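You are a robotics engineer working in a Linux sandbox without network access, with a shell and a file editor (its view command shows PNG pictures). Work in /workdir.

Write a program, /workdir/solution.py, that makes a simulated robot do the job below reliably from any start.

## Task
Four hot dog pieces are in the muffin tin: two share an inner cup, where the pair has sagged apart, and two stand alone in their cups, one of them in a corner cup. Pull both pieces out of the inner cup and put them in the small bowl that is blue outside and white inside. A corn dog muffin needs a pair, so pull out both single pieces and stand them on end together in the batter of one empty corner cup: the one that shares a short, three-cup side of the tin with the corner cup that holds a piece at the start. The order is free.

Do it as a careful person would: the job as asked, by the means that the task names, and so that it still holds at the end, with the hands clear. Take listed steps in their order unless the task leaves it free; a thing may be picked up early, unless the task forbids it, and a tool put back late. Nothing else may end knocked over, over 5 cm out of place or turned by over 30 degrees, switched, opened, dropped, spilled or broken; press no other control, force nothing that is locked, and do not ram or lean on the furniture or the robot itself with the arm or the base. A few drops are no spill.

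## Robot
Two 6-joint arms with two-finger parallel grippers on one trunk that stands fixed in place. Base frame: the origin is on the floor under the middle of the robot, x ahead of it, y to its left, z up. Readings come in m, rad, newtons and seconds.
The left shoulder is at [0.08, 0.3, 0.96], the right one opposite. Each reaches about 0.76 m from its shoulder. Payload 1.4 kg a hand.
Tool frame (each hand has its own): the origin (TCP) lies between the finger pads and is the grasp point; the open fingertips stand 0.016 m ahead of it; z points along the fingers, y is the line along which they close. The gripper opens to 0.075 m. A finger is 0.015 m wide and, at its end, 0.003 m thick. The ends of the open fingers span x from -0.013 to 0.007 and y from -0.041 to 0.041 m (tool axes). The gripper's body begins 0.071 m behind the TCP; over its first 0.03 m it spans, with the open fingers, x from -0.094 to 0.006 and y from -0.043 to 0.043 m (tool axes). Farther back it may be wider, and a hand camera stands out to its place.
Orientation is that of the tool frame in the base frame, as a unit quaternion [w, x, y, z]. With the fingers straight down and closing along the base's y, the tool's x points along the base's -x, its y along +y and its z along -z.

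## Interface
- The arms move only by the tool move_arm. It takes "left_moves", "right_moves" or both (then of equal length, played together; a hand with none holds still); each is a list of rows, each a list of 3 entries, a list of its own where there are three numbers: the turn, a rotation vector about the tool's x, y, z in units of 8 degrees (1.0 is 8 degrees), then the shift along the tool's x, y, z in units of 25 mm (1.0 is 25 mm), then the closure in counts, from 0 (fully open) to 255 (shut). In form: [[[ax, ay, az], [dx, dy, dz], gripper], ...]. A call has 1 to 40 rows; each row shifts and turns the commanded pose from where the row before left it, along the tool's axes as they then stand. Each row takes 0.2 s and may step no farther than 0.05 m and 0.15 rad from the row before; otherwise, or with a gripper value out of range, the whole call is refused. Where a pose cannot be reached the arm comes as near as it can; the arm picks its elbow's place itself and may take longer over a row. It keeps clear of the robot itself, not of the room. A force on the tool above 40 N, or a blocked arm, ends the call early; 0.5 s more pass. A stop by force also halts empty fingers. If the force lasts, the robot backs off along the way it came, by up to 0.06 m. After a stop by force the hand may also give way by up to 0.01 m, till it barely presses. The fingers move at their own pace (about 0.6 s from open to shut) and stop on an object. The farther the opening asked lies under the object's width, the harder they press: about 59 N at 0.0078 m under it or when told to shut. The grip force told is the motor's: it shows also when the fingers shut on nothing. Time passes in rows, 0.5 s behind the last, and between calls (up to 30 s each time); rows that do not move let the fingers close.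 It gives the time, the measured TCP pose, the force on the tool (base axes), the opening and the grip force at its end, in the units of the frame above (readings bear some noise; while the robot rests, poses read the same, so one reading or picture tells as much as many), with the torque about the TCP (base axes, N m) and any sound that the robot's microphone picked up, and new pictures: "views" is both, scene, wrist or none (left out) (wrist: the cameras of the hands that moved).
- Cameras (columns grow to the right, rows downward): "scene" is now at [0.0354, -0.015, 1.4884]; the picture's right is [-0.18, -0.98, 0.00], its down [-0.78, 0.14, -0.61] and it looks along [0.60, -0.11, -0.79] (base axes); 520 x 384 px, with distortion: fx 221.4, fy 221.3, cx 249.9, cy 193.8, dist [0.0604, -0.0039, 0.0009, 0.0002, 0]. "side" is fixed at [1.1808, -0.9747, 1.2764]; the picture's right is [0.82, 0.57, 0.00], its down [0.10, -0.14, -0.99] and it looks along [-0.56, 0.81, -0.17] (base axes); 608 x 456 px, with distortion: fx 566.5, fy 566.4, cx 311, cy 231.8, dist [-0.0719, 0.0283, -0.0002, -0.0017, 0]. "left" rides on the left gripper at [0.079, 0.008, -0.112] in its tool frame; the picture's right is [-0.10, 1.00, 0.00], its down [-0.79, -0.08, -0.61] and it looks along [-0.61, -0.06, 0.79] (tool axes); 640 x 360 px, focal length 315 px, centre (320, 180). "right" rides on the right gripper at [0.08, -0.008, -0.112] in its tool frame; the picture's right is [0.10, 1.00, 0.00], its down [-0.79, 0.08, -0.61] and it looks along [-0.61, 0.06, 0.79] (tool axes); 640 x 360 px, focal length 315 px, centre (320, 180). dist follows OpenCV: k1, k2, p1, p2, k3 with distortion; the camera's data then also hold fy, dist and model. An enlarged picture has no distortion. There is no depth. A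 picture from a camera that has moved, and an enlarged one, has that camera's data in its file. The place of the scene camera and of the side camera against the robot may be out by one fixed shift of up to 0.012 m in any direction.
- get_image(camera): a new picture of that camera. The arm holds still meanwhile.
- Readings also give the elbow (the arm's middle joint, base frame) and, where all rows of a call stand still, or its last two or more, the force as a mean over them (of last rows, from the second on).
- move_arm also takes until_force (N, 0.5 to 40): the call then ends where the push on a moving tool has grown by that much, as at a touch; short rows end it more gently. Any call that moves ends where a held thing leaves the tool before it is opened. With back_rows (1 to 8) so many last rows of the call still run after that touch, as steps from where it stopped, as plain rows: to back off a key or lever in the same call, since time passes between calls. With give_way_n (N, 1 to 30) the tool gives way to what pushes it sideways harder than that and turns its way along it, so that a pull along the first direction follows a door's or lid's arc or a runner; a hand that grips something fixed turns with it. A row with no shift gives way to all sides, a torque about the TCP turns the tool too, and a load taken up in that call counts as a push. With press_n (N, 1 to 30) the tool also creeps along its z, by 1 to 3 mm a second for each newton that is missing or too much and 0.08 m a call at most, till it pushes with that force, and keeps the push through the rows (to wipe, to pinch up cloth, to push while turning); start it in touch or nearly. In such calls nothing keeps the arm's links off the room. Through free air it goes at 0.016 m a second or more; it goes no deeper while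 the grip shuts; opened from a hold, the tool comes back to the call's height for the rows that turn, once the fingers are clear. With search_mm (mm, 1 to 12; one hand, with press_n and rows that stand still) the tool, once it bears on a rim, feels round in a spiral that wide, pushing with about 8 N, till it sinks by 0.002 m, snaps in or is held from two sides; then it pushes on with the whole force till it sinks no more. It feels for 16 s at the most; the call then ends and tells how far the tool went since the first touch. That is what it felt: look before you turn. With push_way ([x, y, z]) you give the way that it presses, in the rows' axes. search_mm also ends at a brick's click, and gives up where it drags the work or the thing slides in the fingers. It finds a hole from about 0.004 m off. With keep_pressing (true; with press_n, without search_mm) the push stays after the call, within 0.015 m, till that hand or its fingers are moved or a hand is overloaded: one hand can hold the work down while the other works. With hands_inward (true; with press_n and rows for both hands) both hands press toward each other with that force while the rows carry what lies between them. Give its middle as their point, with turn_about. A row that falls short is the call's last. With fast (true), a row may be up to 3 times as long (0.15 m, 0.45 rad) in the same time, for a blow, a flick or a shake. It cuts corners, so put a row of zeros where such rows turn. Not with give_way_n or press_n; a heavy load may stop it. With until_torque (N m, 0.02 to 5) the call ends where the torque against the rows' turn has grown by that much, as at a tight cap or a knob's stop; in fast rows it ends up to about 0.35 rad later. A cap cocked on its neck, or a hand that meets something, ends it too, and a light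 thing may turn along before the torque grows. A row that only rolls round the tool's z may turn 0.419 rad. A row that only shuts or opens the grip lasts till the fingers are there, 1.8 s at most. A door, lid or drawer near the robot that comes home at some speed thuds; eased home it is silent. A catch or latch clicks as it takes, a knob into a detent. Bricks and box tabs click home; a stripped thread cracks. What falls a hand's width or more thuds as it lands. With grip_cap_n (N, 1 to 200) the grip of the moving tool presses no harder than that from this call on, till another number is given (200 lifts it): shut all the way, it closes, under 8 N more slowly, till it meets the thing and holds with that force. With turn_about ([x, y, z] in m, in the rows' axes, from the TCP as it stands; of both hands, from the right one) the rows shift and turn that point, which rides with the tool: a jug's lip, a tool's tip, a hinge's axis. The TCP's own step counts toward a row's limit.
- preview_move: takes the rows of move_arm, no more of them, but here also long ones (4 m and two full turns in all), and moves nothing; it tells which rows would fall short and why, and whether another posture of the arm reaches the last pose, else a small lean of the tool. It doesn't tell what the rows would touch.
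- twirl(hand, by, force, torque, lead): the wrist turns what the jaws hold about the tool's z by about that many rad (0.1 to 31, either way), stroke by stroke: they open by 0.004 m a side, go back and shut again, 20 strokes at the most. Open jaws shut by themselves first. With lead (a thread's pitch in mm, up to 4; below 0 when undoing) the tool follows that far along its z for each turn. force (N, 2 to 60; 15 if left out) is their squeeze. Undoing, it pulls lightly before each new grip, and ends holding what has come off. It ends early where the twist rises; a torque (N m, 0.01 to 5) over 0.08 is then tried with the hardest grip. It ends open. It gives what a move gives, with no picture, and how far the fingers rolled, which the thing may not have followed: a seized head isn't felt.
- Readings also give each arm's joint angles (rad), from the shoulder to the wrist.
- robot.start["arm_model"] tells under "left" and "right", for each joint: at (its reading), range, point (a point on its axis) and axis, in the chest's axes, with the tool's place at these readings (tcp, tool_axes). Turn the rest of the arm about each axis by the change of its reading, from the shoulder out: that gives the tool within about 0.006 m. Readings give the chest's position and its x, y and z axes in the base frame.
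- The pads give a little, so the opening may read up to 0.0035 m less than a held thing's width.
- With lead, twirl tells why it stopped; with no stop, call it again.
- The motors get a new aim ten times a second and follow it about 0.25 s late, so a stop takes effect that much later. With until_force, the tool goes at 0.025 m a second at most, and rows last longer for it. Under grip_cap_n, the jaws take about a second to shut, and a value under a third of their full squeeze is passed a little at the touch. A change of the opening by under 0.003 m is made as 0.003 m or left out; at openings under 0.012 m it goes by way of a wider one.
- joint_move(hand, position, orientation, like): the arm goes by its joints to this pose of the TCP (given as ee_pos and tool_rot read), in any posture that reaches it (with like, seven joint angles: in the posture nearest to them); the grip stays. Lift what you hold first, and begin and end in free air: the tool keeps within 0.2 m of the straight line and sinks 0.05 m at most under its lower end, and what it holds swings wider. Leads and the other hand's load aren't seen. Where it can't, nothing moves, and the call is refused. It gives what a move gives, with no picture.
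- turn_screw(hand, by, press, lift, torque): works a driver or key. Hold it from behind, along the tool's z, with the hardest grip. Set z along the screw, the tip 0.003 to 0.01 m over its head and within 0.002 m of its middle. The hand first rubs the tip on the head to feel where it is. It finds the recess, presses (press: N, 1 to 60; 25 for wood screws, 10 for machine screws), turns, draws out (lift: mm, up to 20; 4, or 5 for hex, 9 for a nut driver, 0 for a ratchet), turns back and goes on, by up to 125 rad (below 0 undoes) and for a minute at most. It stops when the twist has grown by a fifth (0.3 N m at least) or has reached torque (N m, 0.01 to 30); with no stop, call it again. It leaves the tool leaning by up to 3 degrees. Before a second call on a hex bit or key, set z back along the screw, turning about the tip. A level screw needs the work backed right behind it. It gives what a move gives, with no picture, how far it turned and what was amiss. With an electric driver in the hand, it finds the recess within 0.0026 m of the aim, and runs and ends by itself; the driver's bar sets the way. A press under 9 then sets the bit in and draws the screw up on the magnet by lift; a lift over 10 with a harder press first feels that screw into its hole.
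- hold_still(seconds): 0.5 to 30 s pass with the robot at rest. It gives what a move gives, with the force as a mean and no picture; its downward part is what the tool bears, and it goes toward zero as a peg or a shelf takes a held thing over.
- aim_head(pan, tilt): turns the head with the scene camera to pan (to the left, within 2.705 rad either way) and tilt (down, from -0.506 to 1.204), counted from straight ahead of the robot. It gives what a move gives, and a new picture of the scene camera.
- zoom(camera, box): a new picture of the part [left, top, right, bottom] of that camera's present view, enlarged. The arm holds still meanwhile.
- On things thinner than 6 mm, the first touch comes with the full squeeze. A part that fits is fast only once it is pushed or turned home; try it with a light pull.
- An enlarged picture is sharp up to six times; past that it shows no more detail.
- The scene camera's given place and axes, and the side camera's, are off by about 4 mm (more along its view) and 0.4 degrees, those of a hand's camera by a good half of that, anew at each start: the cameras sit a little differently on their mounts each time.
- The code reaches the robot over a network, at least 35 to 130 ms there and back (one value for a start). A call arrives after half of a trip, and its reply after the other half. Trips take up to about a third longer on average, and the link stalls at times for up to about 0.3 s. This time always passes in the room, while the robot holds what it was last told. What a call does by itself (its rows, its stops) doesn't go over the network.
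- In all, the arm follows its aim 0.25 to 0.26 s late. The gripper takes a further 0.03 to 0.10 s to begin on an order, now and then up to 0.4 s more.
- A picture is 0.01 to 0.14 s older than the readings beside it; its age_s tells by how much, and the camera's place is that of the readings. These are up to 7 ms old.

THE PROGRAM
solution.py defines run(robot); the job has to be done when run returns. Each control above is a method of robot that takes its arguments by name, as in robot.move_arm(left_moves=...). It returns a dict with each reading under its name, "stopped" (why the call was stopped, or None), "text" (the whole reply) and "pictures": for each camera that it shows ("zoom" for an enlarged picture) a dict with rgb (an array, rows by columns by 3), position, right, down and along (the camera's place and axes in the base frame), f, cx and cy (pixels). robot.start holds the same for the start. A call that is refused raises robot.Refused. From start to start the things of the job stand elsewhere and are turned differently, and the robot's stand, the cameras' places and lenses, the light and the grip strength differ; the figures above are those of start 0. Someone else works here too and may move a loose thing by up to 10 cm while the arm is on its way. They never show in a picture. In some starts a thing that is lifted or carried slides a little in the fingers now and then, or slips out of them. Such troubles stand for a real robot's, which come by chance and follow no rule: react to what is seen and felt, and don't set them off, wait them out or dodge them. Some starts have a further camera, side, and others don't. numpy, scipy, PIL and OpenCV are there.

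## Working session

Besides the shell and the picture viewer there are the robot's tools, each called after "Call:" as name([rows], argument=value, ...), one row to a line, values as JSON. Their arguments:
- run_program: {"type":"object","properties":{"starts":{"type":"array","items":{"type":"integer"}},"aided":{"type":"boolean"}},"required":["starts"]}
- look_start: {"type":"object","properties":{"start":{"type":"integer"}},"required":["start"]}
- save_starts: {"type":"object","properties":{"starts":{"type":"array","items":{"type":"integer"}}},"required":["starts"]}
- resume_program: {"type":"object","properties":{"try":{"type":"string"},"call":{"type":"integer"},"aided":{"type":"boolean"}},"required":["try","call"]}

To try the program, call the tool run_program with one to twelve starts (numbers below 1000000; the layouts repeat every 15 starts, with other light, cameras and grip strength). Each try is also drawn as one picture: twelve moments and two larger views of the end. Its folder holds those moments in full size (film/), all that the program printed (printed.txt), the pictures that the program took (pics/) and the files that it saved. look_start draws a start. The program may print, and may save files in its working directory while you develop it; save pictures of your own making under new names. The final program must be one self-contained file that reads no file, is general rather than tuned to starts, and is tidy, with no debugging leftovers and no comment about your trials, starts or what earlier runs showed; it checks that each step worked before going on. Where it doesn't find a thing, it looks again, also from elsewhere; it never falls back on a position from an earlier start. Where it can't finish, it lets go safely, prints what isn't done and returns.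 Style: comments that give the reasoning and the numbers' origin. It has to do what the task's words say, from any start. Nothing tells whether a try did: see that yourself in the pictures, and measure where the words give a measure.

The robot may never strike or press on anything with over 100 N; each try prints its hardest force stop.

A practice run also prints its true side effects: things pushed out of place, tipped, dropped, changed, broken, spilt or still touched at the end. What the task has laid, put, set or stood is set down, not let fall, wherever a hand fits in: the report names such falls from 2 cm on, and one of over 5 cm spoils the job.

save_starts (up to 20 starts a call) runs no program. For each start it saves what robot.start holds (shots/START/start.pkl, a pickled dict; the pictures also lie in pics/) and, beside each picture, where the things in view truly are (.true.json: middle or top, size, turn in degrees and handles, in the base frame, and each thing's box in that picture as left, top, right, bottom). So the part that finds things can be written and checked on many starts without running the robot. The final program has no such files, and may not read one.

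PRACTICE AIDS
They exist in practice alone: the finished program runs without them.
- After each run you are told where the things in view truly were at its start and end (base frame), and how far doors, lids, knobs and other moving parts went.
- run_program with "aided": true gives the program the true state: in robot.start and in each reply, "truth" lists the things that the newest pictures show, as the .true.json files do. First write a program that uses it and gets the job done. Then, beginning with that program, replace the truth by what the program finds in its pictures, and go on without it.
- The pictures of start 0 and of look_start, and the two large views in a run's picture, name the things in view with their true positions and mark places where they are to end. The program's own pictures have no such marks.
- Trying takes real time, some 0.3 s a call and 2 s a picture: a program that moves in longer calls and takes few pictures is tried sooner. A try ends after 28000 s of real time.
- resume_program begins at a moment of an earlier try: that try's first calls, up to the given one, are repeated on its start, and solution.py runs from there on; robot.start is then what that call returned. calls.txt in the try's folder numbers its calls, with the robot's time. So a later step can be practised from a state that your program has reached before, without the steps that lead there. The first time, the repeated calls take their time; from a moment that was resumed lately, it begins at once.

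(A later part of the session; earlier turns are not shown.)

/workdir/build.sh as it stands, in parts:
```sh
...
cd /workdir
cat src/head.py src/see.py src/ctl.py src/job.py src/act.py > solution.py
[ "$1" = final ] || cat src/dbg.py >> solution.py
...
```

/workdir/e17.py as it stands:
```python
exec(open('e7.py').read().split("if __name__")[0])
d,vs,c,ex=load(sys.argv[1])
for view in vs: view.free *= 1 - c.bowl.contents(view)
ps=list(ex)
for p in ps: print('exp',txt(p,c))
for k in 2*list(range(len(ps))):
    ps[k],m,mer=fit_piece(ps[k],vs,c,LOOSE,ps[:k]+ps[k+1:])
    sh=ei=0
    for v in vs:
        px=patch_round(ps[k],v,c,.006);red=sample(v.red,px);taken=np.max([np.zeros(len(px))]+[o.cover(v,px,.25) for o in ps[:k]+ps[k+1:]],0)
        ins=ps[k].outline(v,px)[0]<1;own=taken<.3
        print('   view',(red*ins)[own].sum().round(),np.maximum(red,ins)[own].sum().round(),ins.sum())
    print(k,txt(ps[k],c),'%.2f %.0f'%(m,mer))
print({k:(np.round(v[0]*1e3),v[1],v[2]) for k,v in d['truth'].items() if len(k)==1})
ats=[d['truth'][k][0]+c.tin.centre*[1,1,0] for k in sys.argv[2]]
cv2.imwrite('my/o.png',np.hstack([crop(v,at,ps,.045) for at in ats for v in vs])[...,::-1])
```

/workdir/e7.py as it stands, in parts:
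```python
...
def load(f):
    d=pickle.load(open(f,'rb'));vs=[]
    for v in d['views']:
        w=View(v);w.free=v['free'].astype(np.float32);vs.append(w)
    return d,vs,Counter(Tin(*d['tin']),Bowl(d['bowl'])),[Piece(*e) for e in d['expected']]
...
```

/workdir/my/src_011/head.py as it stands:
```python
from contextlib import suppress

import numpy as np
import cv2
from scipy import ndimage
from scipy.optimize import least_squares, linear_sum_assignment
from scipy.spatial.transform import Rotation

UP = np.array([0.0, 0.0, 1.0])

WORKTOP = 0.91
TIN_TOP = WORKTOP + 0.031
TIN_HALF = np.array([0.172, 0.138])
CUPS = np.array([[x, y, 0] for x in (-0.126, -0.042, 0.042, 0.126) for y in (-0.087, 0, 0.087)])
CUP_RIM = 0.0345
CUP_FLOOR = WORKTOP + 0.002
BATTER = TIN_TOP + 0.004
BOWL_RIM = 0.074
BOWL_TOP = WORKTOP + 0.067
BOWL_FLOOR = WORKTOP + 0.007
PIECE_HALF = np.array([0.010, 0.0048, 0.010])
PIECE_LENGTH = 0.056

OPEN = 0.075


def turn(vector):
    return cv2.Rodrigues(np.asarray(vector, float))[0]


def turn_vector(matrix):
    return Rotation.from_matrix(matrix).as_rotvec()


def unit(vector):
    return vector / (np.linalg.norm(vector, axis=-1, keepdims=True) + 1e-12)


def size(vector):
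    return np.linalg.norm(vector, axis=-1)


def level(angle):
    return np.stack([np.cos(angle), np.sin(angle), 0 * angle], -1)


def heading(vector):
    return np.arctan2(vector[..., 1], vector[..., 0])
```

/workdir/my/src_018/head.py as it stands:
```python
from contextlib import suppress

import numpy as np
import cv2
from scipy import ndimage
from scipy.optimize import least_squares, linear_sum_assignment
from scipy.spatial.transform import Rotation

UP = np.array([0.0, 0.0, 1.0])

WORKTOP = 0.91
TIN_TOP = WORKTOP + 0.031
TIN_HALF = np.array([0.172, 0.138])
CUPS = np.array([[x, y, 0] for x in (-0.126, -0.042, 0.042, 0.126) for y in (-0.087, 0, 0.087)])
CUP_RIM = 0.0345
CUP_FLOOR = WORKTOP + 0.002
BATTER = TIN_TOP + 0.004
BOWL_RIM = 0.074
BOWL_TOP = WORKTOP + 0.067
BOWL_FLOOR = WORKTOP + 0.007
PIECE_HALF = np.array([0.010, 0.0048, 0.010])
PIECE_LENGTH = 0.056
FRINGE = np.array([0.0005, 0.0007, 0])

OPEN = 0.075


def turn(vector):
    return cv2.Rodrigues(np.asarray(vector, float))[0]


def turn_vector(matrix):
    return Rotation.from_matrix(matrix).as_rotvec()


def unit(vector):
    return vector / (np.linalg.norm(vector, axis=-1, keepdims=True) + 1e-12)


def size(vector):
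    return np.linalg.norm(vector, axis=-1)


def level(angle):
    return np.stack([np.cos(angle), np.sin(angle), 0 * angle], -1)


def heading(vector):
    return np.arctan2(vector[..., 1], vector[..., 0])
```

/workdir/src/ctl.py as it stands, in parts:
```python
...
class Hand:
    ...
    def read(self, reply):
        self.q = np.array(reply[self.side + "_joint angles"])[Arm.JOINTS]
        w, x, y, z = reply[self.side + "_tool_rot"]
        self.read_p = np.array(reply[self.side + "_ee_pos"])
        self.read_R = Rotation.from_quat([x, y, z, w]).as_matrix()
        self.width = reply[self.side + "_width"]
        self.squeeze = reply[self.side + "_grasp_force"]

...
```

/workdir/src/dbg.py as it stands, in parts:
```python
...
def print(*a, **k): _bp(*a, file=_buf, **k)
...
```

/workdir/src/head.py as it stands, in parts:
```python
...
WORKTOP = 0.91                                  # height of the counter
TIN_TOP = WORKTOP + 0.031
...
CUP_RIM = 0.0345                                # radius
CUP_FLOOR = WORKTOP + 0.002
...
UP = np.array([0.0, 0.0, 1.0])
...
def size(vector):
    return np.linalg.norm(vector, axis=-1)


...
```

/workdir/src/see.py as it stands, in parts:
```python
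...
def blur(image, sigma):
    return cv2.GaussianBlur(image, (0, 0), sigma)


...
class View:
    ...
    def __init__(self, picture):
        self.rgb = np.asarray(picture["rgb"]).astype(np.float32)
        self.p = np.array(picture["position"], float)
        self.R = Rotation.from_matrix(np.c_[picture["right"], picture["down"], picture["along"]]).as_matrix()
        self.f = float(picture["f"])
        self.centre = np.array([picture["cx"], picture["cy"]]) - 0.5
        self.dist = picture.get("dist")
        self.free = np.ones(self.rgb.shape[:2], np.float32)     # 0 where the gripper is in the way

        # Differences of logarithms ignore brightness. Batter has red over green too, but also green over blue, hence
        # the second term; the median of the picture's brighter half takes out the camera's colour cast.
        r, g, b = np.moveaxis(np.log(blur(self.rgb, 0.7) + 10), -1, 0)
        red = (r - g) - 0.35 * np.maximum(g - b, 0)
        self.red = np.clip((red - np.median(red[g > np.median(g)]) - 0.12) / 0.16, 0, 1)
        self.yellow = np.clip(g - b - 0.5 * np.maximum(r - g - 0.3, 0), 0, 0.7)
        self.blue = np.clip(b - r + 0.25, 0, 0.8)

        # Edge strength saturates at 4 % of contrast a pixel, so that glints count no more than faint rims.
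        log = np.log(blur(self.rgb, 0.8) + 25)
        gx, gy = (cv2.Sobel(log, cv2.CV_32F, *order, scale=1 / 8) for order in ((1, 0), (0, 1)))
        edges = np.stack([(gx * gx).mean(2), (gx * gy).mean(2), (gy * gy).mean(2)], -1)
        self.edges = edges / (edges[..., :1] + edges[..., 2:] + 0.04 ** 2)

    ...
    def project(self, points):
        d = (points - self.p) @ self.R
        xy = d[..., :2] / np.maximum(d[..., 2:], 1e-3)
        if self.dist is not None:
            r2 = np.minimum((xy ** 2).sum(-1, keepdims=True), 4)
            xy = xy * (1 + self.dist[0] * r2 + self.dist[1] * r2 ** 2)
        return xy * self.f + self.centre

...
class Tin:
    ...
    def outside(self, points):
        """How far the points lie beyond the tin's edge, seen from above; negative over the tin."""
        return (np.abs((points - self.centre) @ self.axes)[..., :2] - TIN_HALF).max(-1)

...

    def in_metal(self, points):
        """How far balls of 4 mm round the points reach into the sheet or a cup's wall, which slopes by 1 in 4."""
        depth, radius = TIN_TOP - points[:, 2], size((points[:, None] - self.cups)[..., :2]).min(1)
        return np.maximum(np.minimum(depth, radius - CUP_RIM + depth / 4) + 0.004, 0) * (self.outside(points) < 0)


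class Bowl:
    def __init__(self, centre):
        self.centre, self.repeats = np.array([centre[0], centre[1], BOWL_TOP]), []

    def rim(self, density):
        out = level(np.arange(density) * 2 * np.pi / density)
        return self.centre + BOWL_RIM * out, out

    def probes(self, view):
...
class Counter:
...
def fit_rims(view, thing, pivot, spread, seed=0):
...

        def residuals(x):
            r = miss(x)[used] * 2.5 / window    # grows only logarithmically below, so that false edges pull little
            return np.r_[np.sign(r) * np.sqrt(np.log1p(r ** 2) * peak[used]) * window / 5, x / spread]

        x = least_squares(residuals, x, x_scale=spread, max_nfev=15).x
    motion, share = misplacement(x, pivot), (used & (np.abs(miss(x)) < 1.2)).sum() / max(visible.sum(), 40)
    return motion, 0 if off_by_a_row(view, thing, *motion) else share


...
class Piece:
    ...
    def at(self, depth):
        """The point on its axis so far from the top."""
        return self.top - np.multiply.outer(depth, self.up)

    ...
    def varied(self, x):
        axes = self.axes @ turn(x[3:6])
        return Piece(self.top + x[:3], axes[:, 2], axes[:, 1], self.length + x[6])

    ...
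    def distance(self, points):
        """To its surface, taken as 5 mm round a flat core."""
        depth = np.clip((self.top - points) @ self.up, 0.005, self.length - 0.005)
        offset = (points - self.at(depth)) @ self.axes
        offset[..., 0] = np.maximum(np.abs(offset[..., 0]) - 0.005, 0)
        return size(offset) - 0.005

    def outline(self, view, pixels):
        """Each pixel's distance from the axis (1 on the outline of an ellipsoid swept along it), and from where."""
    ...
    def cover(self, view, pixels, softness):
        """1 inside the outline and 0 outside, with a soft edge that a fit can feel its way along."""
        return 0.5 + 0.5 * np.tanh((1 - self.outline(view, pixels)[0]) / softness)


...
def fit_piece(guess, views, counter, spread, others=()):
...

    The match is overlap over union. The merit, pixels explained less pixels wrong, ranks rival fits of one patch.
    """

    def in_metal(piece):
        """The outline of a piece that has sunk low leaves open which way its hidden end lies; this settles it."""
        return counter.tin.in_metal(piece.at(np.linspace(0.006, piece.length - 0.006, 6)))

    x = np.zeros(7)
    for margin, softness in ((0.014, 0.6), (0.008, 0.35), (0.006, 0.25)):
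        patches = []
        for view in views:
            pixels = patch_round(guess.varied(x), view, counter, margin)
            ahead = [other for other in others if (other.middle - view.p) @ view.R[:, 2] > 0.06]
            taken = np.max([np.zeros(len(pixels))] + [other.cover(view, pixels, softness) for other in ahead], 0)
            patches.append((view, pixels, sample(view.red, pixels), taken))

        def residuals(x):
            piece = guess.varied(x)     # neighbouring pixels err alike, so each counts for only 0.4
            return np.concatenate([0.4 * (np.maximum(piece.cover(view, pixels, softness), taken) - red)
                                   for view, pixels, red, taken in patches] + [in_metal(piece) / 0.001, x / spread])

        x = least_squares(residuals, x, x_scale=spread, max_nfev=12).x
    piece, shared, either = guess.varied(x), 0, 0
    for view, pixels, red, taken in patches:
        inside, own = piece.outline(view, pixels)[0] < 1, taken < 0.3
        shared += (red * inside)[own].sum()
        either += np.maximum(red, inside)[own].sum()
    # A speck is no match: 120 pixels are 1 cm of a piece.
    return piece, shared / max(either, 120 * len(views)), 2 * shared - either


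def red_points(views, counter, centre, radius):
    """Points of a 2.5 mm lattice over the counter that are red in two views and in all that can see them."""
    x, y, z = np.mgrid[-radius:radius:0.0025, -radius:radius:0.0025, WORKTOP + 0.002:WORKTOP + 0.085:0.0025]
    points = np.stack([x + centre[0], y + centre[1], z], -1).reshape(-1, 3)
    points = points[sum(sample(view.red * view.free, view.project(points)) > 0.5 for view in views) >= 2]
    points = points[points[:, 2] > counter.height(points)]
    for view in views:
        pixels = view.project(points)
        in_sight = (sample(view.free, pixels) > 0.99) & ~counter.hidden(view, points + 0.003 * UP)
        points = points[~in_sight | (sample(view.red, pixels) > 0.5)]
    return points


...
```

```bash
cd /workdir && nproc && free -g | head -2 && grep -H "held thing left" runs/0{17,21,22,23}_*/log.txt | cut -c1-140; grep -h "fit hand" runs/0{17,21,22,23}_*/log.txt | awk '{gsub(/[\[\]]/,""); d=sqrt($5*$5+$6*$6+$7*$7); printf "%d\n", d}' | sort -n | uniq -c; grep -h "fit close" runs/0{17,21,22,23}_*/log.txt | awk '{printf "%.1f\n", $3-0.05}' | sort -n | uniq -c;  grep -h "fit hand" runs/0{17,21,22,23}_*/log.txt | awk '{printf "%.1f\n", $3-0.05}' | sort -n | uniq -c
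```

```text
2
               total        used        free      shared  buff/cache   available
Mem:               3           0           3           0           0           3
runs/017_start1/log.txt:   !! call 105 stopped in row 17 (right hand): the held thing left the tool; the comm
runs/017_start1/log.txt:Setback: stopped in row 17 (right hand): the held thing left the tool; the commanded pose is now the measured one
runs/017_start12/log.txt:   !! call 71 stopped in row 1 (right hand): the held thing left the tool; the comma
runs/017_start3/log.txt:   !! call 69 stopped in row 1 (right hand): the held thing left the tool; the comma
runs/021_start2/log.txt:   !! call 147 stopped in row 1 (right hand): the held thing left the tool; the comma
runs/021_start2/log.txt:   !! call 157 stopped in row 1 (right hand): the held thing left the tool; the comma
runs/021_start2/log.txt:   !! call 233 stopped in row 1 (left hand): the held thing left the tool; the comman
runs/021_start7/log.txt:   !! call 141 stopped in row 1 (right hand): the held thing left the tool; the comma
runs/021_start9/log.txt:   !! call 68 stopped in row 1 (right hand): the held thing left the tool; the comma
runs/022_start2/log.txt:   !! call 68 stopped in row 1 (right hand): the held thing left the tool; the comma
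runs/022_start4/log.txt:   !! call 443 stopped in row 1 (right hand): the held thing left the tool; the comma
runs/022_start8/log.txt:   !! call 31 stopped in row 1 (left hand): the held thing left the tool; the comman
runs/023_start24/log.txt:   !! call 237 stopped in row 1 (left hand): the held thing left the tool; the comman
runs/023_start25/log.txt:   !! call 156 stopped in row 1 (left hand): the held thing left the tool; the comman
     30 0
    129 1
     56 2
     13 3
      4 4
      1 7
      2 0.5
      1 0.6
      4 0.7
    145 0.8
     89 0.9
      1 0.1
      4 0.6
     44 0.7
    178 0.8
      6 0.9
```

```bash
cd /workdir && grep -vE "    row|reg |jaws|^  bowl" runs/024_start110/log.txt | cut -c1-130 | awk '/INJECT/{f=1} f' | head -48; OMP_NUM_THREADS=1 python3 e7.py runs/024_start110/sv08.pkl D
```

```text
Setback: INJECTED drop at [-103 -23 1042]
 survey 7 #232 t=368 found 2
      C mid[-126 -82 941] lean 2>76 f86 L55 e2 dt-1
      D mid[-132 4 946] lean 83>116 f29 L63 e9 dt9 !! EST OFF
PICK #232 left D -> 1 [-125 -13 956] -47/25 open 22 
   fit close 0.93 moved [2 0 -1] mid[-130 4 945] lean 83>116 f30 L63
      > D [-128 9 937] y 15.0 t 69 [0.917, 0.958]
   at#239 [-123 -13 954] -47/25 err [-0 -0 -0] q4 0.68
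Setback: the fingers met nothing
 survey 8 #267 t=435 found 2
      C mid[-128 -80 941] lean 5>-34 f89 L55 e3 dt2
      D mid[-132 5 942] lean 75>111 f30 L63 e9 dt7 !! EST OFF
PICK #267 right D -> 1 [-141 17 957] 72/50 open 34 
   fit close 0.98 moved [0 1 0] mid[-132 5 943] lean 76>112 f31 L63
   at#277 [-142 17 957] 72/50 err [-0 0 3] q4 0.81
      > D [-130 6 931] y 32.0 t 65 [0.912, 0.949]
Setback: the fingers met nothing
 survey 9 #305 t=500 found 2
      C mid[-124 -82 940] lean 2>26 f92 L55 e2 dt-1
      D mid[-131 9 939] lean 72>109 f32 L63 e9 dt5
PICK #305 right D -> 1 [-140 21 957] 72/50 open 34 
   fit close 0.96 moved [-0 -0 -0] mid[-131 9 939] lean 72>109 f32 L63
   at#318 [-140 21 957] 72/50 err [5 3 4] q4 0.74
Setback: the fingers met nothing
 survey 10 #346 t=568 found 2
      C mid[-125 -82 941] lean 2>69 f87 L55 e1 dt-1
      D mid[-132 9 937] lean 71>108 f31 L63 e7 dt6
PICK #346 right D -> 1 [-141 21 957] 72/50 open 34 
   fit close 0.96 moved [-0 -0 -0] mid[-132 9 937] lean 71>108 f31 L63
   at#359 [-141 21 957] 72/50 err [0 0 3] q4 0.73
      > D [-130 3 930] y 38.0 t 66 [0.911, 0.949]
Setback: the fingers met nothing
 survey 11 #387 t=633 found 2
      C mid[-127 -80 940] lean 7>-29 f89 L55 e2 dt4
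      D mid[-134 8 936] lean 70>107 f31 L63 e8 dt5
PICK #387 right D -> 1 [-142 20 957] 72/50 open 34 
   fit close 0.97 moved [-0 -0 -0] mid[-135 8 936] lean 70>106 f31 L63
   at#400 [-143 20 957] 72/50 err [2 2 4] q4 0.77
Setback: the fingers met nothing
 survey 12 #428 t=702 found 2
      C mid[-124 -82 940] lean 2>37 f92 L55 e2 dt-1
      D mid[-137 8 936] lean 69>105 f30 L63 e10 dt4 !! EST OFF
PICK #428 right D -> 1 [-144 20 957] 73/48 open 34 
   fit close 0.97 moved [1 -0 0] mid[-137 8 936] lean 69>105 f30 L63
   at#441 [-144 20 957] 73/48 err [1 -2 3] q4 0.63
Setback: the fingers met nothing
 survey 13 #469 t=770 found 2
      C mid[-125 -82 940] lean 2>59 f88 L55 e2 dt-1
mid[-128  -80  941] lean 5>-34 f89 L55
mid[-132    5  942] lean 75>111 f30 L63
{'A': (array([ -67., -306.,  923.]), -41.0, 90), 'B': (array([ -95., -287.,  928.]), 57.0, 77), 'C': (array([-125.,  -80.,  940.]), 0.0, 3), 'D': (array([-127.,   10.,  936.]), 20.0, 68)}
```

View /workdir/my/o.png

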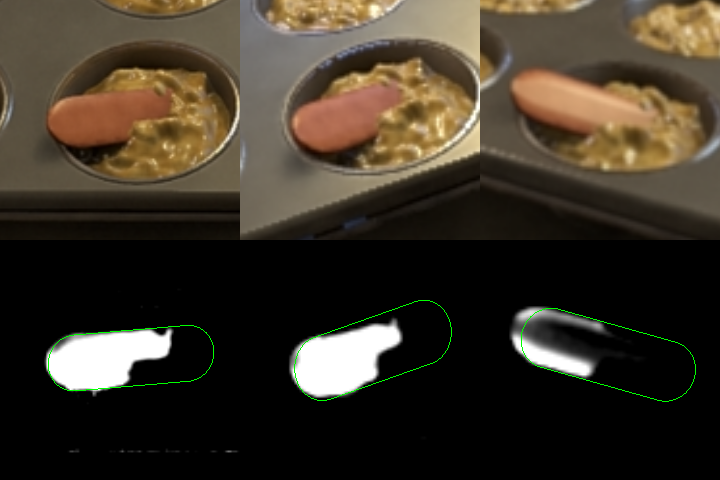

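```bash
cd /workdir && grep -vE "    row|reg |jaws|^  bowl" runs/017_start1/log.txt | cut -c1-130 | grep -B14 -A14 "call 105"
```

```text
   at#74 [-76 -337 970] -32/60 err [1 -1 1] q4 1.74
      > A [-61 -342 947] y -23.0 t 1 [0.918, 0.976]
 survey 3 #87 t=146 found 3
      B mid[-44 -26 942] lean 41>-103 f99 L50 e2 dt-4
      C mid[-115 98 940] lean 7>152 f88 L56 e3 dt2
      D mid[-32 99 943] lean 9>113 f27 L62 e3 dt-1
PICK #87 right B -> None [-48 -43 959] 78/60 open 51 across
   fit close 0.88 moved [-0 0 0] mid[-44 -26 942] lean 41>-103 f100 L50
   at#96 [-48 -43 959] 78/60 err [0 0 0] q4 0.87
   grip w 18.7 F 3.6
      > B [-45 -26 971] y 176.0 t 45 [0.949, 0.992]
      > B [-43 -26 1031] y 174.0 t 47 [1.009, 1.052]
PUT #104 w 18.7 F 2.8
      > B [-115 -349 1024] y 77.0 t 24 [0.998, 1.049]
   !! call 105 stopped in row 17 (right hand): the held thing left the tool; the comm
Setback: stopped in row 17 (right hand): the held thing left the tool; the commanded pose is now the measured one
      > B [-285 -582 1051] y 84.0 t 24 [1.025, 1.076]
PUT #109 w 16.9 F 12.8
      > B [-116 -361 1028] y 92.0 t 24 [1.002, 1.053]
   fit hand 0.84 moved [1 -0 1] mid[-112 -363 1029] lean 20>160 f163 L49
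      > B [-91 -365 1027] y 92.0 t 25 [1.001, 1.053]
      > B [-91 -365 975] y 92.0 t 25 [0.949, 1.0]
      > B [-92 -366 959] y 92.0 t 25 [0.933, 0.984]
      > B [-91 -366 951] y 92.0 t 25 [0.926, 0.977]
      > B [-89 -366 946] y 92.0 t 25 [0.921, 0.972]
      > B [-89 -365 942] y 92.0 t 25 [0.917, 0.968]
   at#117 [-96 -365 965] -17/40 err [1 1 -1] q4 1.69
      > B [-89 -363 923] y 71.0 t 90 [0.918, 0.927]
 survey 4 #130 t=217 found 2
```

```bash
cd /workdir && cp -r src my/src_024 && python3 - <<'EOF'
s=open('src/see.py').read()
old=s[s.index("    def in_metal(piece):\n"):s.index("    x = np.zeros(7)\n")]
new='''    def intrusion(piece):
        """An outline leaves open where a piece's hidden part lies, but that is neither in metal nor in another."""
        axis = piece.at(np.linspace(0.006, piece.length - 0.006, 6))
        return np.maximum(np.max([counter.tin.in_metal(axis)] + [0.004 - other.distance(axis) for other in others], 0), 0)

'''
s=s.replace(old,new)
s=s.replace("[in_metal(piece) / 0.001, x / spread]","[intrusion(piece) / 0.001, x / spread]")
old=s[s.index("    piece, shared, either = guess.varied(x), 0, 0"):s.index("def red_points")]
new='''    piece, shared, either, seen = guess.varied(x), 0, 0, 0
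    for view, pixels, red, taken in patches:
        inside, own = piece.outline(view, pixels)[0] < 1, taken < 0.3
        shared += (red * inside)[own].sum()
        either += np.maximum(red, inside)[own].sum()
        seen += (red * inside).sum()
    # A speck is no match: 120 pixels are 1 cm of a piece. One that stands behind another must show that much once.
    return piece, min(shared / max(either, 120), seen / (120 * len(views))), 2 * shared - either


'''
s=s.replace(old,new)
open('src/see.py','w').write(s)
EOF
export OMP_NUM_THREADS=1; for n in 09 11 13 14; do python3 e7.py runs/024_start109/sv$n.pkl C | cut -c1-250; done; grep -vE "    row|reg |jaws|^  bowl" runs/024_start108/log.txt | cut -c1-130 | awk '/INJECT/{f=1} f' | head -12
```

```text
mid[-132  -79  941] lean 6>-37 f88 L55
mid[-131  -88  946] lean 18>-172 f87 L63
{'A': (array([ -60., -304.,  923.]), -33.0, 90), 'B': (array([ -86., -311.,  924.]), 161.0, 88), 'C': (array([-131.,  -77.,  941.]), -1.0, 4), 'D': (array([-130.,  -91.,  943.]), 2.0, 162)}
mid[-135  -78  940] lean 11>-22 f93 L55
mid[-128  -87  947] lean 24>-169 f91 L64
{'A': (array([ -60., -304.,  923.]), -33.0, 90), 'B': (array([ -86., -311.,  924.]), 161.0, 88), 'C': (array([-131.,  -77.,  941.]), -1.0, 4), 'D': (array([-130.,  -91.,  943.]), 2.0, 162)}
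mid[-134  -78  940] lean 14>-19 f92 L55
mid[-128  -88  948] lean 23>-175 f89 L64
{'A': (array([ -60., -304.,  923.]), -33.0, 90), 'B': (array([ -86., -311.,  924.]), 161.0, 88), 'C': (array([-131.,  -77.,  941.]), -1.0, 4), 'D': (array([-130.,  -91.,  943.]), 2.0, 162)}
mid[-129  -85  947] lean 25>-158 f102 L64
{'A': (array([ -60., -304.,  923.]), -33.0, 90), 'B': (array([ -86., -311.,  924.]), 161.0, 88), 'C': (array([-131.,  -82.,  940.]), 0.0, 3), 'D': (array([-131.,  -90.,  943.]), 1.0, 161)}
Setback: INJECTED drop at [-139 -100 1047]
 survey 5 #159 t=257 found 2
      C mid[-126 -94 944] lean 55>67 f14 L55 e17 dt50 !! EST OFF
      D mid[-131 -89 950] lean 41>-109 f79 L63 e14 dt39 !! EST OFF
PICK #159 left C -> 2 [-121 -74 960] -88/52 open 44 across
   fit close 0.57 moved [-1 1 -1] mid[-127 -93 943] lean 56>65 f13 L55
   at#166 [-121 -74 960] -88/52 err [-3 1 -1] q4 1.13
   grip w 18.6 F 4.2
      > C [-124 -78 968] y 10.0 t 3 [0.94, 0.996]
      > C [-123 -79 1030] y 10.0 t 2 [1.002, 1.058]
PUT #171 w 18.5 F 4.2
      > C [-136 80 1031] y 87.0 t 32 [1.005, 1.057]
```

```bash
cd /workdir && export OMP_NUM_THREADS=1; python3 e17.py runs/024_start109/sv14.pkl C | grep -v view | cut -c1-250;  python3 e17.py runs/024_start108/sv05.pkl C | grep -v view | cut -c1-250; python3 e7.py runs/024_start108/sv05.pkl C
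```

```text
exp mid[-133  -79  941] lean 10>-28 f99 L55
exp mid[-127  -88  948] lean 24>-175 f89 L63
0 mid[-136  -80  941] lean 10>-6 f93 L55 0.54 17
1 mid[-130  -89  946] lean 23>-176 f92 L64 0.84 380
0 mid[-134  -80  941] lean 7>-15 f85 L55 0.60 38
1 mid[-130  -89  946] lean 21>180 f91 L64 0.84 353
{'A': (array([ -60., -304.,  923.]), -33.0, 90), 'B': (array([ -86., -311.,  924.]), 161.0, 88), 'C': (array([-131.,  -82.,  940.]), 0.0, 3), 'D': (array([-131.,  -90.,  943.]), 1.0, 161)}
exp mid[-124  -79  940] lean 6>-14 f90 L55
exp mid[-134 -102 1025] lean 6>143 f81 L63
0 mid[-117  -84  938] lean 11>105 f37 L56 0.73 738
1 mid[-113 -103 1009] lean 44>174 f155 L56 0.00 -856
0 mid[-125  -95  944] lean 56>74 f12 L57 0.60 425
1 mid[ -95 -103  994] lean 49>175 f173 L50 0.00 -729
{'A': (array([-171., -269.,  947.]), -61.0, 0), 'B': (array([-148., -250.,  942.]), 128.0, 0), 'C': (array([-125.,  -77.,  941.]), 1.0, 5), 'D': (array([-136., -101.,  947.]), -12.0, 2)}
mid[-123  -95  942] lean 51>72 f16 L59
mid[-140  -99  952] lean 5>-88 f70 L58
mid[-116  -84  927] lean 21>-9 f17 L56
{'A': (array([-171., -269.,  947.]), -61.0, 0), 'B': (array([-148., -250.,  942.]), 128.0, 0), 'C': (array([-125.,  -77.,  941.]), 1.0, 5), 'D': (array([-136., -101.,  947.]), -12.0, 2)}
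```

View /workdir/my/o.png

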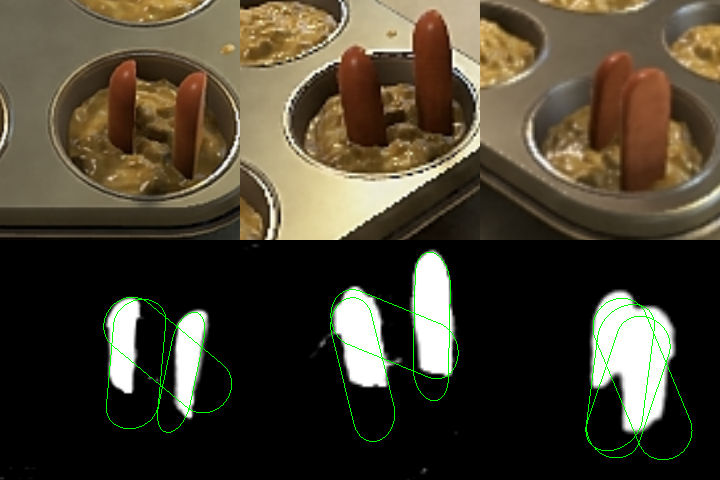

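```bash
cd /workdir && export OMP_NUM_THREADS=1
(python3 e14.py my/src_024/see.py 'runs/024_*/sv*.pkl runs/021_*/sv*.pkl' > my/base_024.txt 2>&1 &) 
python3 - <<'EOF'
s=open('src/see.py').read()
old=s[s.index("        def residuals(x):\n            piece = guess.varied(x)"):s.index("        x = least_squares(residuals, x, x_scale=spread, max_nfev=12).x")]
new='''        def residuals(x):
            """Neighbouring pixels err alike, so each counts for 0.4; uncovered red may be another's, and counts less."""
            piece = guess.varied(x)
            excess = np.concatenate([np.maximum(piece.cover(view, pixels, softness), taken) - red
                                     for view, pixels, red, taken in patches])
            return np.r_[excess * np.where(excess > 0, 0.4, greed), intrusion(piece) / 0.001, x / spread]

'''
s=s.replace(old,new)
s=s.replace("for margin, softness in ((0.014, 0.6), (0.008, 0.35), (0.006, 0.25)):","for margin, softness, greed in ((0.014, 0.6, 0.15), (0.008, 0.35, 0.25), (0.006, 0.25, 0.4)):")
old=s[s.index("    def in_metal(self, points):"):s.index("class Bowl:")]
new='''    def in_metal(self, points):
        """How far balls of 4 mm round the points reach into the sheet, a cup's floor or its wall (slope 1 in 4)."""
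        depth, radius = TIN_TOP - points[:, 2], size((points[:, None] - self.cups)[..., :2]).min(1)
        beyond_cup = np.maximum(radius - CUP_RIM + depth / 4, CUP_FLOOR - 0.004 - points[:, 2])
        return (np.minimum(depth, beyond_cup) + 0.004) * (self.outside(points) < 0)


'''
s=s.replace(old,new)
open('src/see.py','w').write(s)
EOF
python3 e7.py runs/024_start108/sv05.pkl C; python3 e14.py src/see.py 'runs/024_start108/sv*.pkl runs/024_start109/sv*.pkl' | cut -c1-170
```

```text
mid[-125  -78  940] lean 11>-16 f99 L56
mid[-135 -103  951] lean 4>151 f75 L56
{'A': (array([-171., -269.,  947.]), -61.0, 0), 'B': (array([-148., -250.,  942.]), 128.0, 0), 'C': (array([-125.,  -77.,  941.]), 1.0, 5), 'D': (array([-136., -101.,  947.]), -12.0, 2)}
024_start108/sv06.pkl C mid[-142   94  938] lean 71>-174 f24 L56 | true [-127.   87.  933.] 77.0 94
024_start108/sv09.pkl C mid[-140   93  941] lean 78>-178 f83 L56 | true [-126.   89.  931.] 79.0 90
024_start108/sv10.pkl count ['C', 'D'] ['mid[-136 -103  947] lean 2>121 f81 L63']
024_start108/sv12.pkl count ['C', 'D'] ['mid[-137 -103  947] lean 2>123 f78 L63']
024_start109/sv06.pkl count ['C', 'D'] ['mid[-127  -75  941] lean 7>90 f89 L55', 'mid[-100   -4  942] lean 25>3 f177 L63', 'mid[-181   45  909] lean 76>-100 f157 L77']
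024_start109/sv06.pkl D mid[-181   45  909] lean 76>-100 f157 L77 | true [-101.   -4.  940.] 81.0 152
024_start109/sv10.pkl C mid[-129  -83  946] lean 24>-151 f101 L66 | true [-131.  -77.  941.] -1.0 4
024_start109/sv12.pkl C mid[-139  -80  933] lean 15>21 f111 L55 | true [-131.  -77.  941.] -1.0 4
024_start109/sv12.pkl D mid[-124  -85  947] lean 34>-163 f99 L65 | true [-130.  -91.  943.] 2.0 162
024_start109/sv14.pkl count ['C', 'D'] ['mid[-129  -85  947] lean 25>-157 f102 L64']
024_start109/sv16.pkl C mid[-115  -79  940] lean 17>-177 f92 L55 | true [-124.  -80.  940.] 2.0 17
024_start109/sv17.pkl D mid[-137  -94  948] lean 81>-164 f86 L56 | true [-140.  -94.  937.] 3.0 132
up 51 rms face,lean,xy [ 6.5  9.6 13.6]
lying 7 rms face,lean,xy [0.  7.4 8.8]
151s
```

```bash
cd /workdir && export OMP_NUM_THREADS=1; grep -A4 "survey 6 " runs/024_start109/log.txt | cut -c1-120; python3 e7.py runs/024_start109/sv06.pkl D 0.13
```

```text
 survey 6 #186 t=314 found 2
  bowl [554 -256] red 989 in 2
      C mid[-127 -75 941] lean 8>89 f89 L55 e3 dt-3
      D mid[-100 -4 942] lean 26>3 f177 L63 e2 dt-2
PICK #186 left D -> 0 [-111 -4 963] -81/35 open 75 
mid[-127  -75  941] lean 7>90 f89 L55
mid[-100   -4  942] lean 25>3 f177 L63
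mid[-181   45  909] lean 76>-100 f157 L77
{'A': (array([ -57., -304.,  923.]), -33.0, 90), 'B': (array([ -83., -311.,  924.]), 161.0, 88), 'C': (array([-130.,  -74.,  941.]), -1.0, 11), 'D': (array([-101.,   -4.,  940.]), 81.0, 152)}
```

View /workdir/my/o.png

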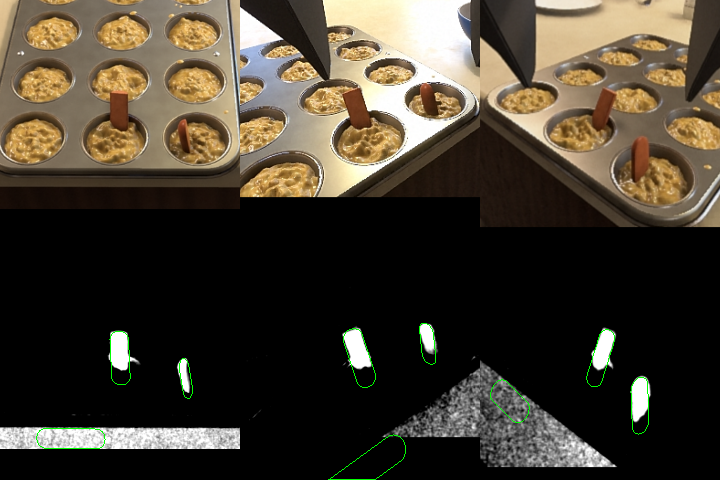

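```bash
cd /workdir && export OMP_NUM_THREADS=1; cat > e18.py <<'EOF'
exec(open('e7.py').read().split("if __name__")[0])
rows=[]
for f in sorted(glob.glob('runs/02[134]_*/sv0[15].pkl')):
    d,vs,c,ex=load(f);o=c.tin.centre*[1,1,0]
    for k,v in enumerate(vs):
        r,g,b=np.moveaxis(np.log(blur(v.rgb,.7)+10),-1,0)
        H,W=r.shape;px=np.stack(np.meshgrid(np.arange(W),np.arange(H)),-1).astype(float)
        near=np.zeros((H,W),bool);core=np.zeros((H,W),bool)
        for n in 'ABCD':
            at=d['truth'][n][0]+o
            dist=size(px-v.project(at+.012*UP))*size(at-v.p)/v.f
            near|=dist<.05
            if c.tin.outside(at)<0: core|=dist<.02
        ref=np.median(g[g>np.median(g)])
        m=(v.red>.6)&(v.free>.5)
        pc=r[m&core];bg=r[m&~near]
        rows.append([k,np.exp(ref)-10,*(np.exp(np.percentile(pc,[2,10,50]))-10 if len(pc)>30 else [np.nan]*3),len(bg),*(np.exp(np.percentile(bg,[50,95]))-10 if len(bg)>1500 else [np.nan]*2)])
r=np.array(rows)
for k in (0,1,2):
    q=r[r[:,0]==k];print(k,len(q),'ref',np.percentile(q[:,1],[0,50,100]))
    for j,n in ((2,'pc2'),(3,'pc10'),(4,'pc50'),(6,'bg50'),(7,'bg95')):
        print('  ',n,np.nanpercentile(q[:,j],[0,10,50,90,100]).round(),np.nanpercentile(q[:,j]/q[:,1],[0,10,50,90,100]).round(2),np.isfinite(q[:,j]).sum())
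EOF
python3 e18.py
```

```text
0 72 ref [144.714 179.249 214.137]
   pc2 [26. 33. 41. 60. 68.] [0.16 0.19 0.23 0.31 0.35] 72
   pc10 [43. 50. 60. 74. 78.] [0.27 0.3  0.34 0.4  0.45] 72
   pc50 [ 74.  97. 111. 128. 205.] [0.43 0.52 0.64 0.71 1.03] 72
   bg50 [15. 15. 20. 23. 24.] [0.09 0.09 0.1  0.11 0.12] 18
   bg95 [18. 19. 25. 27. 28.] [0.11 0.11 0.13 0.14 0.14] 18
1 72 ref [127.928 166.939 213.369]
   pc2 [23. 43. 54. 65. 78.] [0.18 0.27 0.3  0.37 0.42] 72
   pc10 [32. 51. 63. 76. 88.] [0.25 0.32 0.37 0.44 0.48] 72
   pc50 [ 62.  78.  96. 121. 179.] [0.44 0.47 0.57 0.69 1.06] 72
   bg50 [22. 23. 32. 59. 64.] [0.13 0.14 0.18 0.3  0.33] 18
   bg95 [27. 29. 55. 77. 85.] [0.16 0.18 0.34 0.41 0.42] 18
2 72 ref [123.494 161.125 241.594]
   pc2 [ 19.  24.  45.  78. 102.] [0.13 0.16 0.26 0.51 0.67] 72
   pc10 [ 42.  51.  67. 101. 124.] [0.25 0.32 0.4  0.61 0.8 ] 72
   pc50 [ 92. 102. 118. 146. 167.] [0.45 0.6  0.75 0.9  1.01] 72
   bg50 [21. 22. 25. 37. 40.] [0.15 0.15 0.16 0.2  0.21] 3
   bg95 [39. 40. 41. 52. 55.] [0.26 0.26 0.29 0.29 0.3 ] 3
```

```bash
cd /workdir && export OMP_NUM_THREADS=1; python3 - <<'EOF'
s=open('src/see.py').read()
old=s[s.index("    def in_metal(self, points):"):s.index("class Bowl:")]
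new='''    def in_metal(self, points):
        """How far balls of 4 mm round the points reach into the sheet or a cup's wall, which slopes by 1 in 4."""
        depth, radius = TIN_TOP - points[:, 2], size((points[:, None] - self.cups)[..., :2]).min(1)
        return np.maximum(np.minimum(depth, radius - CUP_RIM + depth / 4) + 0.004, 0) * (self.outside(points) < 0)


'''
s=s.replace(old,new)
old=s[s.index("    def intrusion(piece):\n"):s.index("    x = np.zeros(7)\n")]
new='''    def intrusion(piece):
        """An outline leaves open where a piece's hidden part lies, but that is not in tin, worktop or another piece."""
        axis = piece.at(np.linspace(0.006, piece.length - 0.006, 6))
        overlaps = [0.004 - other.distance(axis) for other in others]
        return np.max([counter.tin.in_metal(axis), WORKTOP + 0.003 - axis[:, 2]] + overlaps, 0)

'''
s=s.replace(old,new)
old=s[s.index("        # Differences of logarithms ignore"):s.index("        self.yellow = ")]
new='''        # Differences of logarithms ignore brightness. Batter has red over green too, but also green over blue, hence
        # the second term; the median of the picture's brighter half takes out the camera's colour cast. Dark wood in
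        # the counter's shade has the pieces' hue, but under a fifth of that half's brightness.
        r, g, b = np.moveaxis(np.log(blur(self.rgb, 0.7) + 10), -1, 0)
        red, brighter = (r - g) - 0.35 * np.maximum(g - b, 0), g > np.median(g)
        lit = (np.exp(r - np.median(g[brighter])) - 0.18) / 0.06
        self.red = np.clip(np.minimum((red - np.median(red[brighter]) - 0.12) / 0.16, lit), 0, 1)
'''
s=s.replace(old,new)
open('src/see.py','w').write(s)
EOF
(python3 e14.py src/see.py 'runs/024_*/sv*.pkl runs/021_*/sv*.pkl' > my/new_024.txt 2>&1 &) ; sleep 570; wc -l my/base_024.txt my/new_024.txt; tail -3 my/base_024.txt
```

```text
  21 my/base_024.txt
  10 my/new_024.txt
  31 total
024_start115/sv08.pkl C mid[-120  110  941] lean 63>170 f90 L56 | true [-128.  111.  941.] 20.0 54
024_start118/sv07.pkl C mid[-124  -77  938] lean 17>-30 f162 L56 | true [-126.  -79.  941.] -3.0 6
024_start118/sv08.pkl C mid[-143  -82  935] lean 19>77 f156 L55 | true [-137.  -76.  939.] 5.0 33
```

```bash
cd /workdir; pgrep -fa e14.py; wc -l my/base_024.txt my/new_024.txt; cut -c1-170 my/base_024.txt; echo; cut -c1-170 my/new_024.txt
```

```text
  24 my/base_024.txt
  19 my/new_024.txt
  43 total
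021_start26/sv08.pkl C mid[-132  -92  946] lean 15>2 f139 L57 | true [-128.  -87.  945.] 3.0 7
024_start108/sv05.pkl D mid[-126  -95  943] lean 55>67 f14 L58 | true [-136. -101.  947.] -12.0 2
024_start108/sv05.pkl D mid[-131  -90  952] lean 41>-109 f79 L58 | true [-136. -101.  947.] -12.0 2
024_start108/sv06.pkl C mid[-142   96  932] lean 14>-66 f18 L55 | true [-127.   87.  933.] 77.0 94
024_start108/sv07.pkl C mid[-143   93  935] lean 22>26 f33 L54 | true [-127.   87.  933.] 77.0 94
024_start108/sv09.pkl C mid[-138   92  941] lean 78>178 f24 L56 | true [-126.   89.  931.] 79.0 90
024_start108/sv10.pkl count ['C', 'D'] ['mid[-136 -103  947] lean 2>120 f81 L63']
024_start108/sv12.pkl count ['C', 'D'] ['mid[-137 -103  947] lean 3>121 f78 L63']
024_start109/sv09.pkl count ['C', 'D'] ['mid[-129  -83  946] lean 25>-152 f103 L66']
024_start109/sv10.pkl C mid[-129  -83  946] lean 24>-151 f101 L66 | true [-131.  -77.  941.] -1.0 4
024_start109/sv11.pkl count ['C', 'D'] ['mid[-128  -84  947] lean 27>-160 f92 L68']
024_start109/sv14.pkl count ['C', 'D'] ['mid[-129  -85  947] lean 25>-157 f102 L64']
024_start109/sv16.pkl count ['C', 'D'] ['mid[-135  -83  949] lean 80>-168 f103 L67']
024_start109/sv16.pkl C mid[-135  -83  949] lean 80>-168 f103 L67 | true [-124.  -80.  940.] 2.0 17
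024_start109/sv17.pkl count ['C', 'D'] ['mid[-133  -94  944] lean 88>-158 f107 L65']
024_start109/sv17.pkl D mid[-133  -94  944] lean 88>-158 f107 L65 | true [-140.  -94.  937.] 3.0 132
024_start110/sv12.pkl D mid[-137    8  936] lean 69>105 f30 L63 | true [-130.    4.  930.] 36.0 65
024_start110/sv13.pkl D mid[-140    8  935] lean 67>103 f30 L63 | true [-131.    3.  930.] 43.0 65
024_start115/sv08.pkl C mid[-120  110  941] lean 63>170 f90 L56 | true [-128.  111.  941.] 20.0 54
024_start118/sv07.pkl C mid[-124  -77  938] lean 17>-30 f162 L56 | true [-126.  -79.  941.] -3.0 6
024_start118/sv08.pkl C mid[-143  -82  935] lean 19>77 f156 L55 | true [-137.  -76.  939.] 5.0 33
up 547 rms face,lean,xy [7.6 5.7 3.3]
lying 23 rms face,lean,xy [ 0.  20.7  7.7]
808s

024_start105/sv01.pkl C mid[-116   96  938] lean 12>81 f13 L56 | true [-117.   99.  941.] 0.0 5
024_start108/sv06.pkl C mid[-142   94  938] lean 71>-174 f28 L56 | true [-127.   87.  933.] 77.0 94
024_start108/sv09.pkl C mid[-137   90  940] lean 76>168 f147 L56 | true [-126.   89.  931.] 79.0 90
024_start108/sv10.pkl count ['C', 'D'] ['mid[-136 -103  947] lean 2>121 f81 L63']
024_start108/sv12.pkl count ['C', 'D'] ['mid[-137 -103  947] lean 2>123 f78 L63']
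024_start109/sv10.pkl C mid[-128  -83  946] lean 25>-151 f101 L66 | true [-131.  -77.  941.] -1.0 4
024_start109/sv14.pkl count ['C', 'D'] ['mid[-129  -85  947] lean 25>-157 f102 L64']
024_start109/sv16.pkl D mid[-137  -83  953] lean 87>9 f98 L59 | true [-140.  -90.  937.] 10.0 134
024_start109/sv16.pkl D mid[-133  -89  940] lean 85>-150 f113 L57 | true [-140.  -90.  937.] 10.0 134
024_start109/sv17.pkl D mid[-137  -94  948] lean 81>-164 f86 L57 | true [-140.  -94.  937.] 3.0 132
024_start110/sv12.pkl D mid[-137    8  936] lean 69>105 f30 L63 | true [-130.    4.  930.] 36.0 65
024_start110/sv13.pkl D mid[-140    8  935] lean 67>103 f30 L63 | true [-131.    3.  930.] 43.0 65
024_start115/sv08.pkl C mid[-126  105  935] lean 37>123 f48 L56 | true [-128.  111.  941.] 20.0 54
024_start118/sv07.pkl count ['C', 'D'] ['mid[-101  -61  945] lean 89>-102 f167 L63', 'mid[-124  -80  941] lean 3>-95 f81 L56', 'mid[-109  -96  931] lean 41>17 f154 L55']
024_start118/sv07.pkl C mid[-109  -96  931] lean 41>17 f154 L55 | true [-126.  -79.  941.] -3.0 6
024_start118/sv08.pkl C mid[-146  -82  935] lean 21>57 f163 L54 | true [-137.  -76.  939.] 5.0 33
up 551 rms face,lean,xy [7.  4.9 3.4]
lying 24 rms face,lean,xy [0.  6.7 6.6]
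785s
```

```bash
cd /workdir && export OMP_NUM_THREADS=1; python3 e7.py runs/024_start118/sv07.pkl C 0.06 | cut -c1-260; cp my/o.png my/o1.png; python3 e7.py runs/024_start115/sv08.pkl C | cut -c1-260; python3 -c "
import cv2,numpy as np
cv2.imwrite('my/o.png',np.hstack([cv2.imread('my/o1.png'),cv2.imread('my/o.png')]))"; grep -vE "    row|reg |jaws|^  bowl|^      >" runs/024_start118/log.txt | cut -c1-130 | awk '/INJECT/{f=1} f' | head -50
```

```text
mid[-101  -61  945] lean 89>-102 f167 L63
mid[-124  -80  941] lean 3>-95 f81 L56
mid[-109  -96  931] lean 41>17 f154 L55
{'A': (array([-204., -300.,  923.]), 28.0, 90), 'B': (array([-186., -296.,  923.]), -161.0, 90), 'C': (array([-126.,  -79.,  941.]), -3.0, 6), 'D': (array([-100.,  -69.,  946.]), -6.0, 90)}
mid[-23 102 942] lean 16>159 f74 L63
mid[-126  105  935] lean 37>123 f48 L56
{'A': (array([-132., -323.,  947.]), 25.0, 0), 'B': (array([-130., -294.,  942.]), 142.0, 0), 'C': (array([-128.,  111.,  941.]), 20.0, 54), 'D': (array([-30., 101., 945.]), -16.0, 10)}
Setback: INJECTED drop at [-101 -27 1051]
    low Tin call 237 q0.49 d[2 1 -3] r[0.2 0.2 0. ]
    low Tin call 237 q0.50 d[2 1 -3] r[0.2 0.2 0. ]
 survey 7 #238 t=385 found 2
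      C mid[-123 -77 938] lean 17>-30 f162 L55 e4 dt11
      D mid[-101 -71 945] lean 84>90 f24 L63 e2 dt-6
PICK #238 right D -> 1 [-105 -56 957] 61/52 open 44 across
   fit close 0.84 moved [-0 0 0] mid[-101 -70 945] lean 84>91 f23 L64
   at#251 [-105 -56 955] 61/52 err [1 1 3] q4 0.74
   !! call 256 stopped in row 1 (right hand): the held thing left the tool; the comma
   grip w 17.0 F 8.2
PUT #259 w 17.0 F 7.1
    low Tin call 261 q0.47 d[-9 0 6] r[ 0.7  0.7 -0.7]
   fit hand 0.72 moved [1 -1 2] mid[-107 3 1023] lean 70>31 f26 L63
   at#267 [-103 18 958] 35/63 err [-0 -1 1] q4 0.77
 survey 8 #280 t=468 found 2
      C mid[-143 -82 935] lean 19>77 f156 L55 e10 dt-14 !! EST OFF
      D mid[-124 13 939] lean 67>42 f13 L63 e2 dt-6
PICK #280 left D -> 2 [-111 25 960] 25/23 open 44 across
   fit close 0.96 moved [0 -1 0] mid[-124 12 940] lean 67>42 f13 L63
   at#287 [-111 25 960] 25/23 err [-0 -0 1] q4 0.58
Setback: the fingers met nothing
 survey 9 #326 t=552 found 2
      C mid[-136 -80 940] lean 34>151 f88 L55 e4 dt1
      D mid[-120 17 939] lean 72>26 f33 L63 e6 dt3
PICK #326 left C -> 0 [-151 -81 958] -10/60 open 49 
   fit close 0.85 moved [0 2 -1] mid[-135 -79 939] lean 34>152 f88 L55
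   at#334 [-151 -80 958] -10/60 err [0 -1 1] q4 1.90
   grip w 8.5 F 6.3
PUT #344 w 8.5 F 7.1
   fit hand 0.81 moved [-0 -1 -1] mid[-133 -80 1022] lean 6>142 f79 L55
   at#357 [-126 -77 960] -11/27 err [1 -0 4] q4 0.80
 survey 10 #370 t=624 found 2
      C mid[-124 -80 940] lean 5>18 f81 L55 e2 dt-0
      D mid[-120 17 939] lean 73>26 f35 L63 e7 dt4
PICK #370 left D -> 2 [-104 26 959] 10/23 open 44 across
   fit close 0.97 moved [-1 0 0] mid[-121 18 939] lean 73>26 f31 L63
   at#383 [-104 26 959] 10/23 err [1 -0 3] q4 0.63
   grip w 18.7 F 3.8
   !! call 387 stopped in row 6 (left hand): the held thing left the tool; the comman
Setback: stopped in row 6 (left hand): the held thing left the tool; the commanded pose is now the measured one
PUT #390 w 18.2 F 1.3
Setback: the other single piece is not in the fingers
PUT #391 w 18.2 F 2.2
   fit hand 0.90 moved [-1 0 -5] mid[-109 83 1012] lean 30>-0 f180 L66
   at#400 [-99 86 975] 0/65 err [0 -0 1] q4 2.00
 survey 11 #413 t=693 found 2
      C mid[-124 -79 940] lean 2>15 f83 L55 e1 dt-3
      D mid[-99 87 944] lean 22>10 f9 L63 e2 dt2
PICK #413 left D -> 0 [-107 82 966] -59/35 open 68 
```

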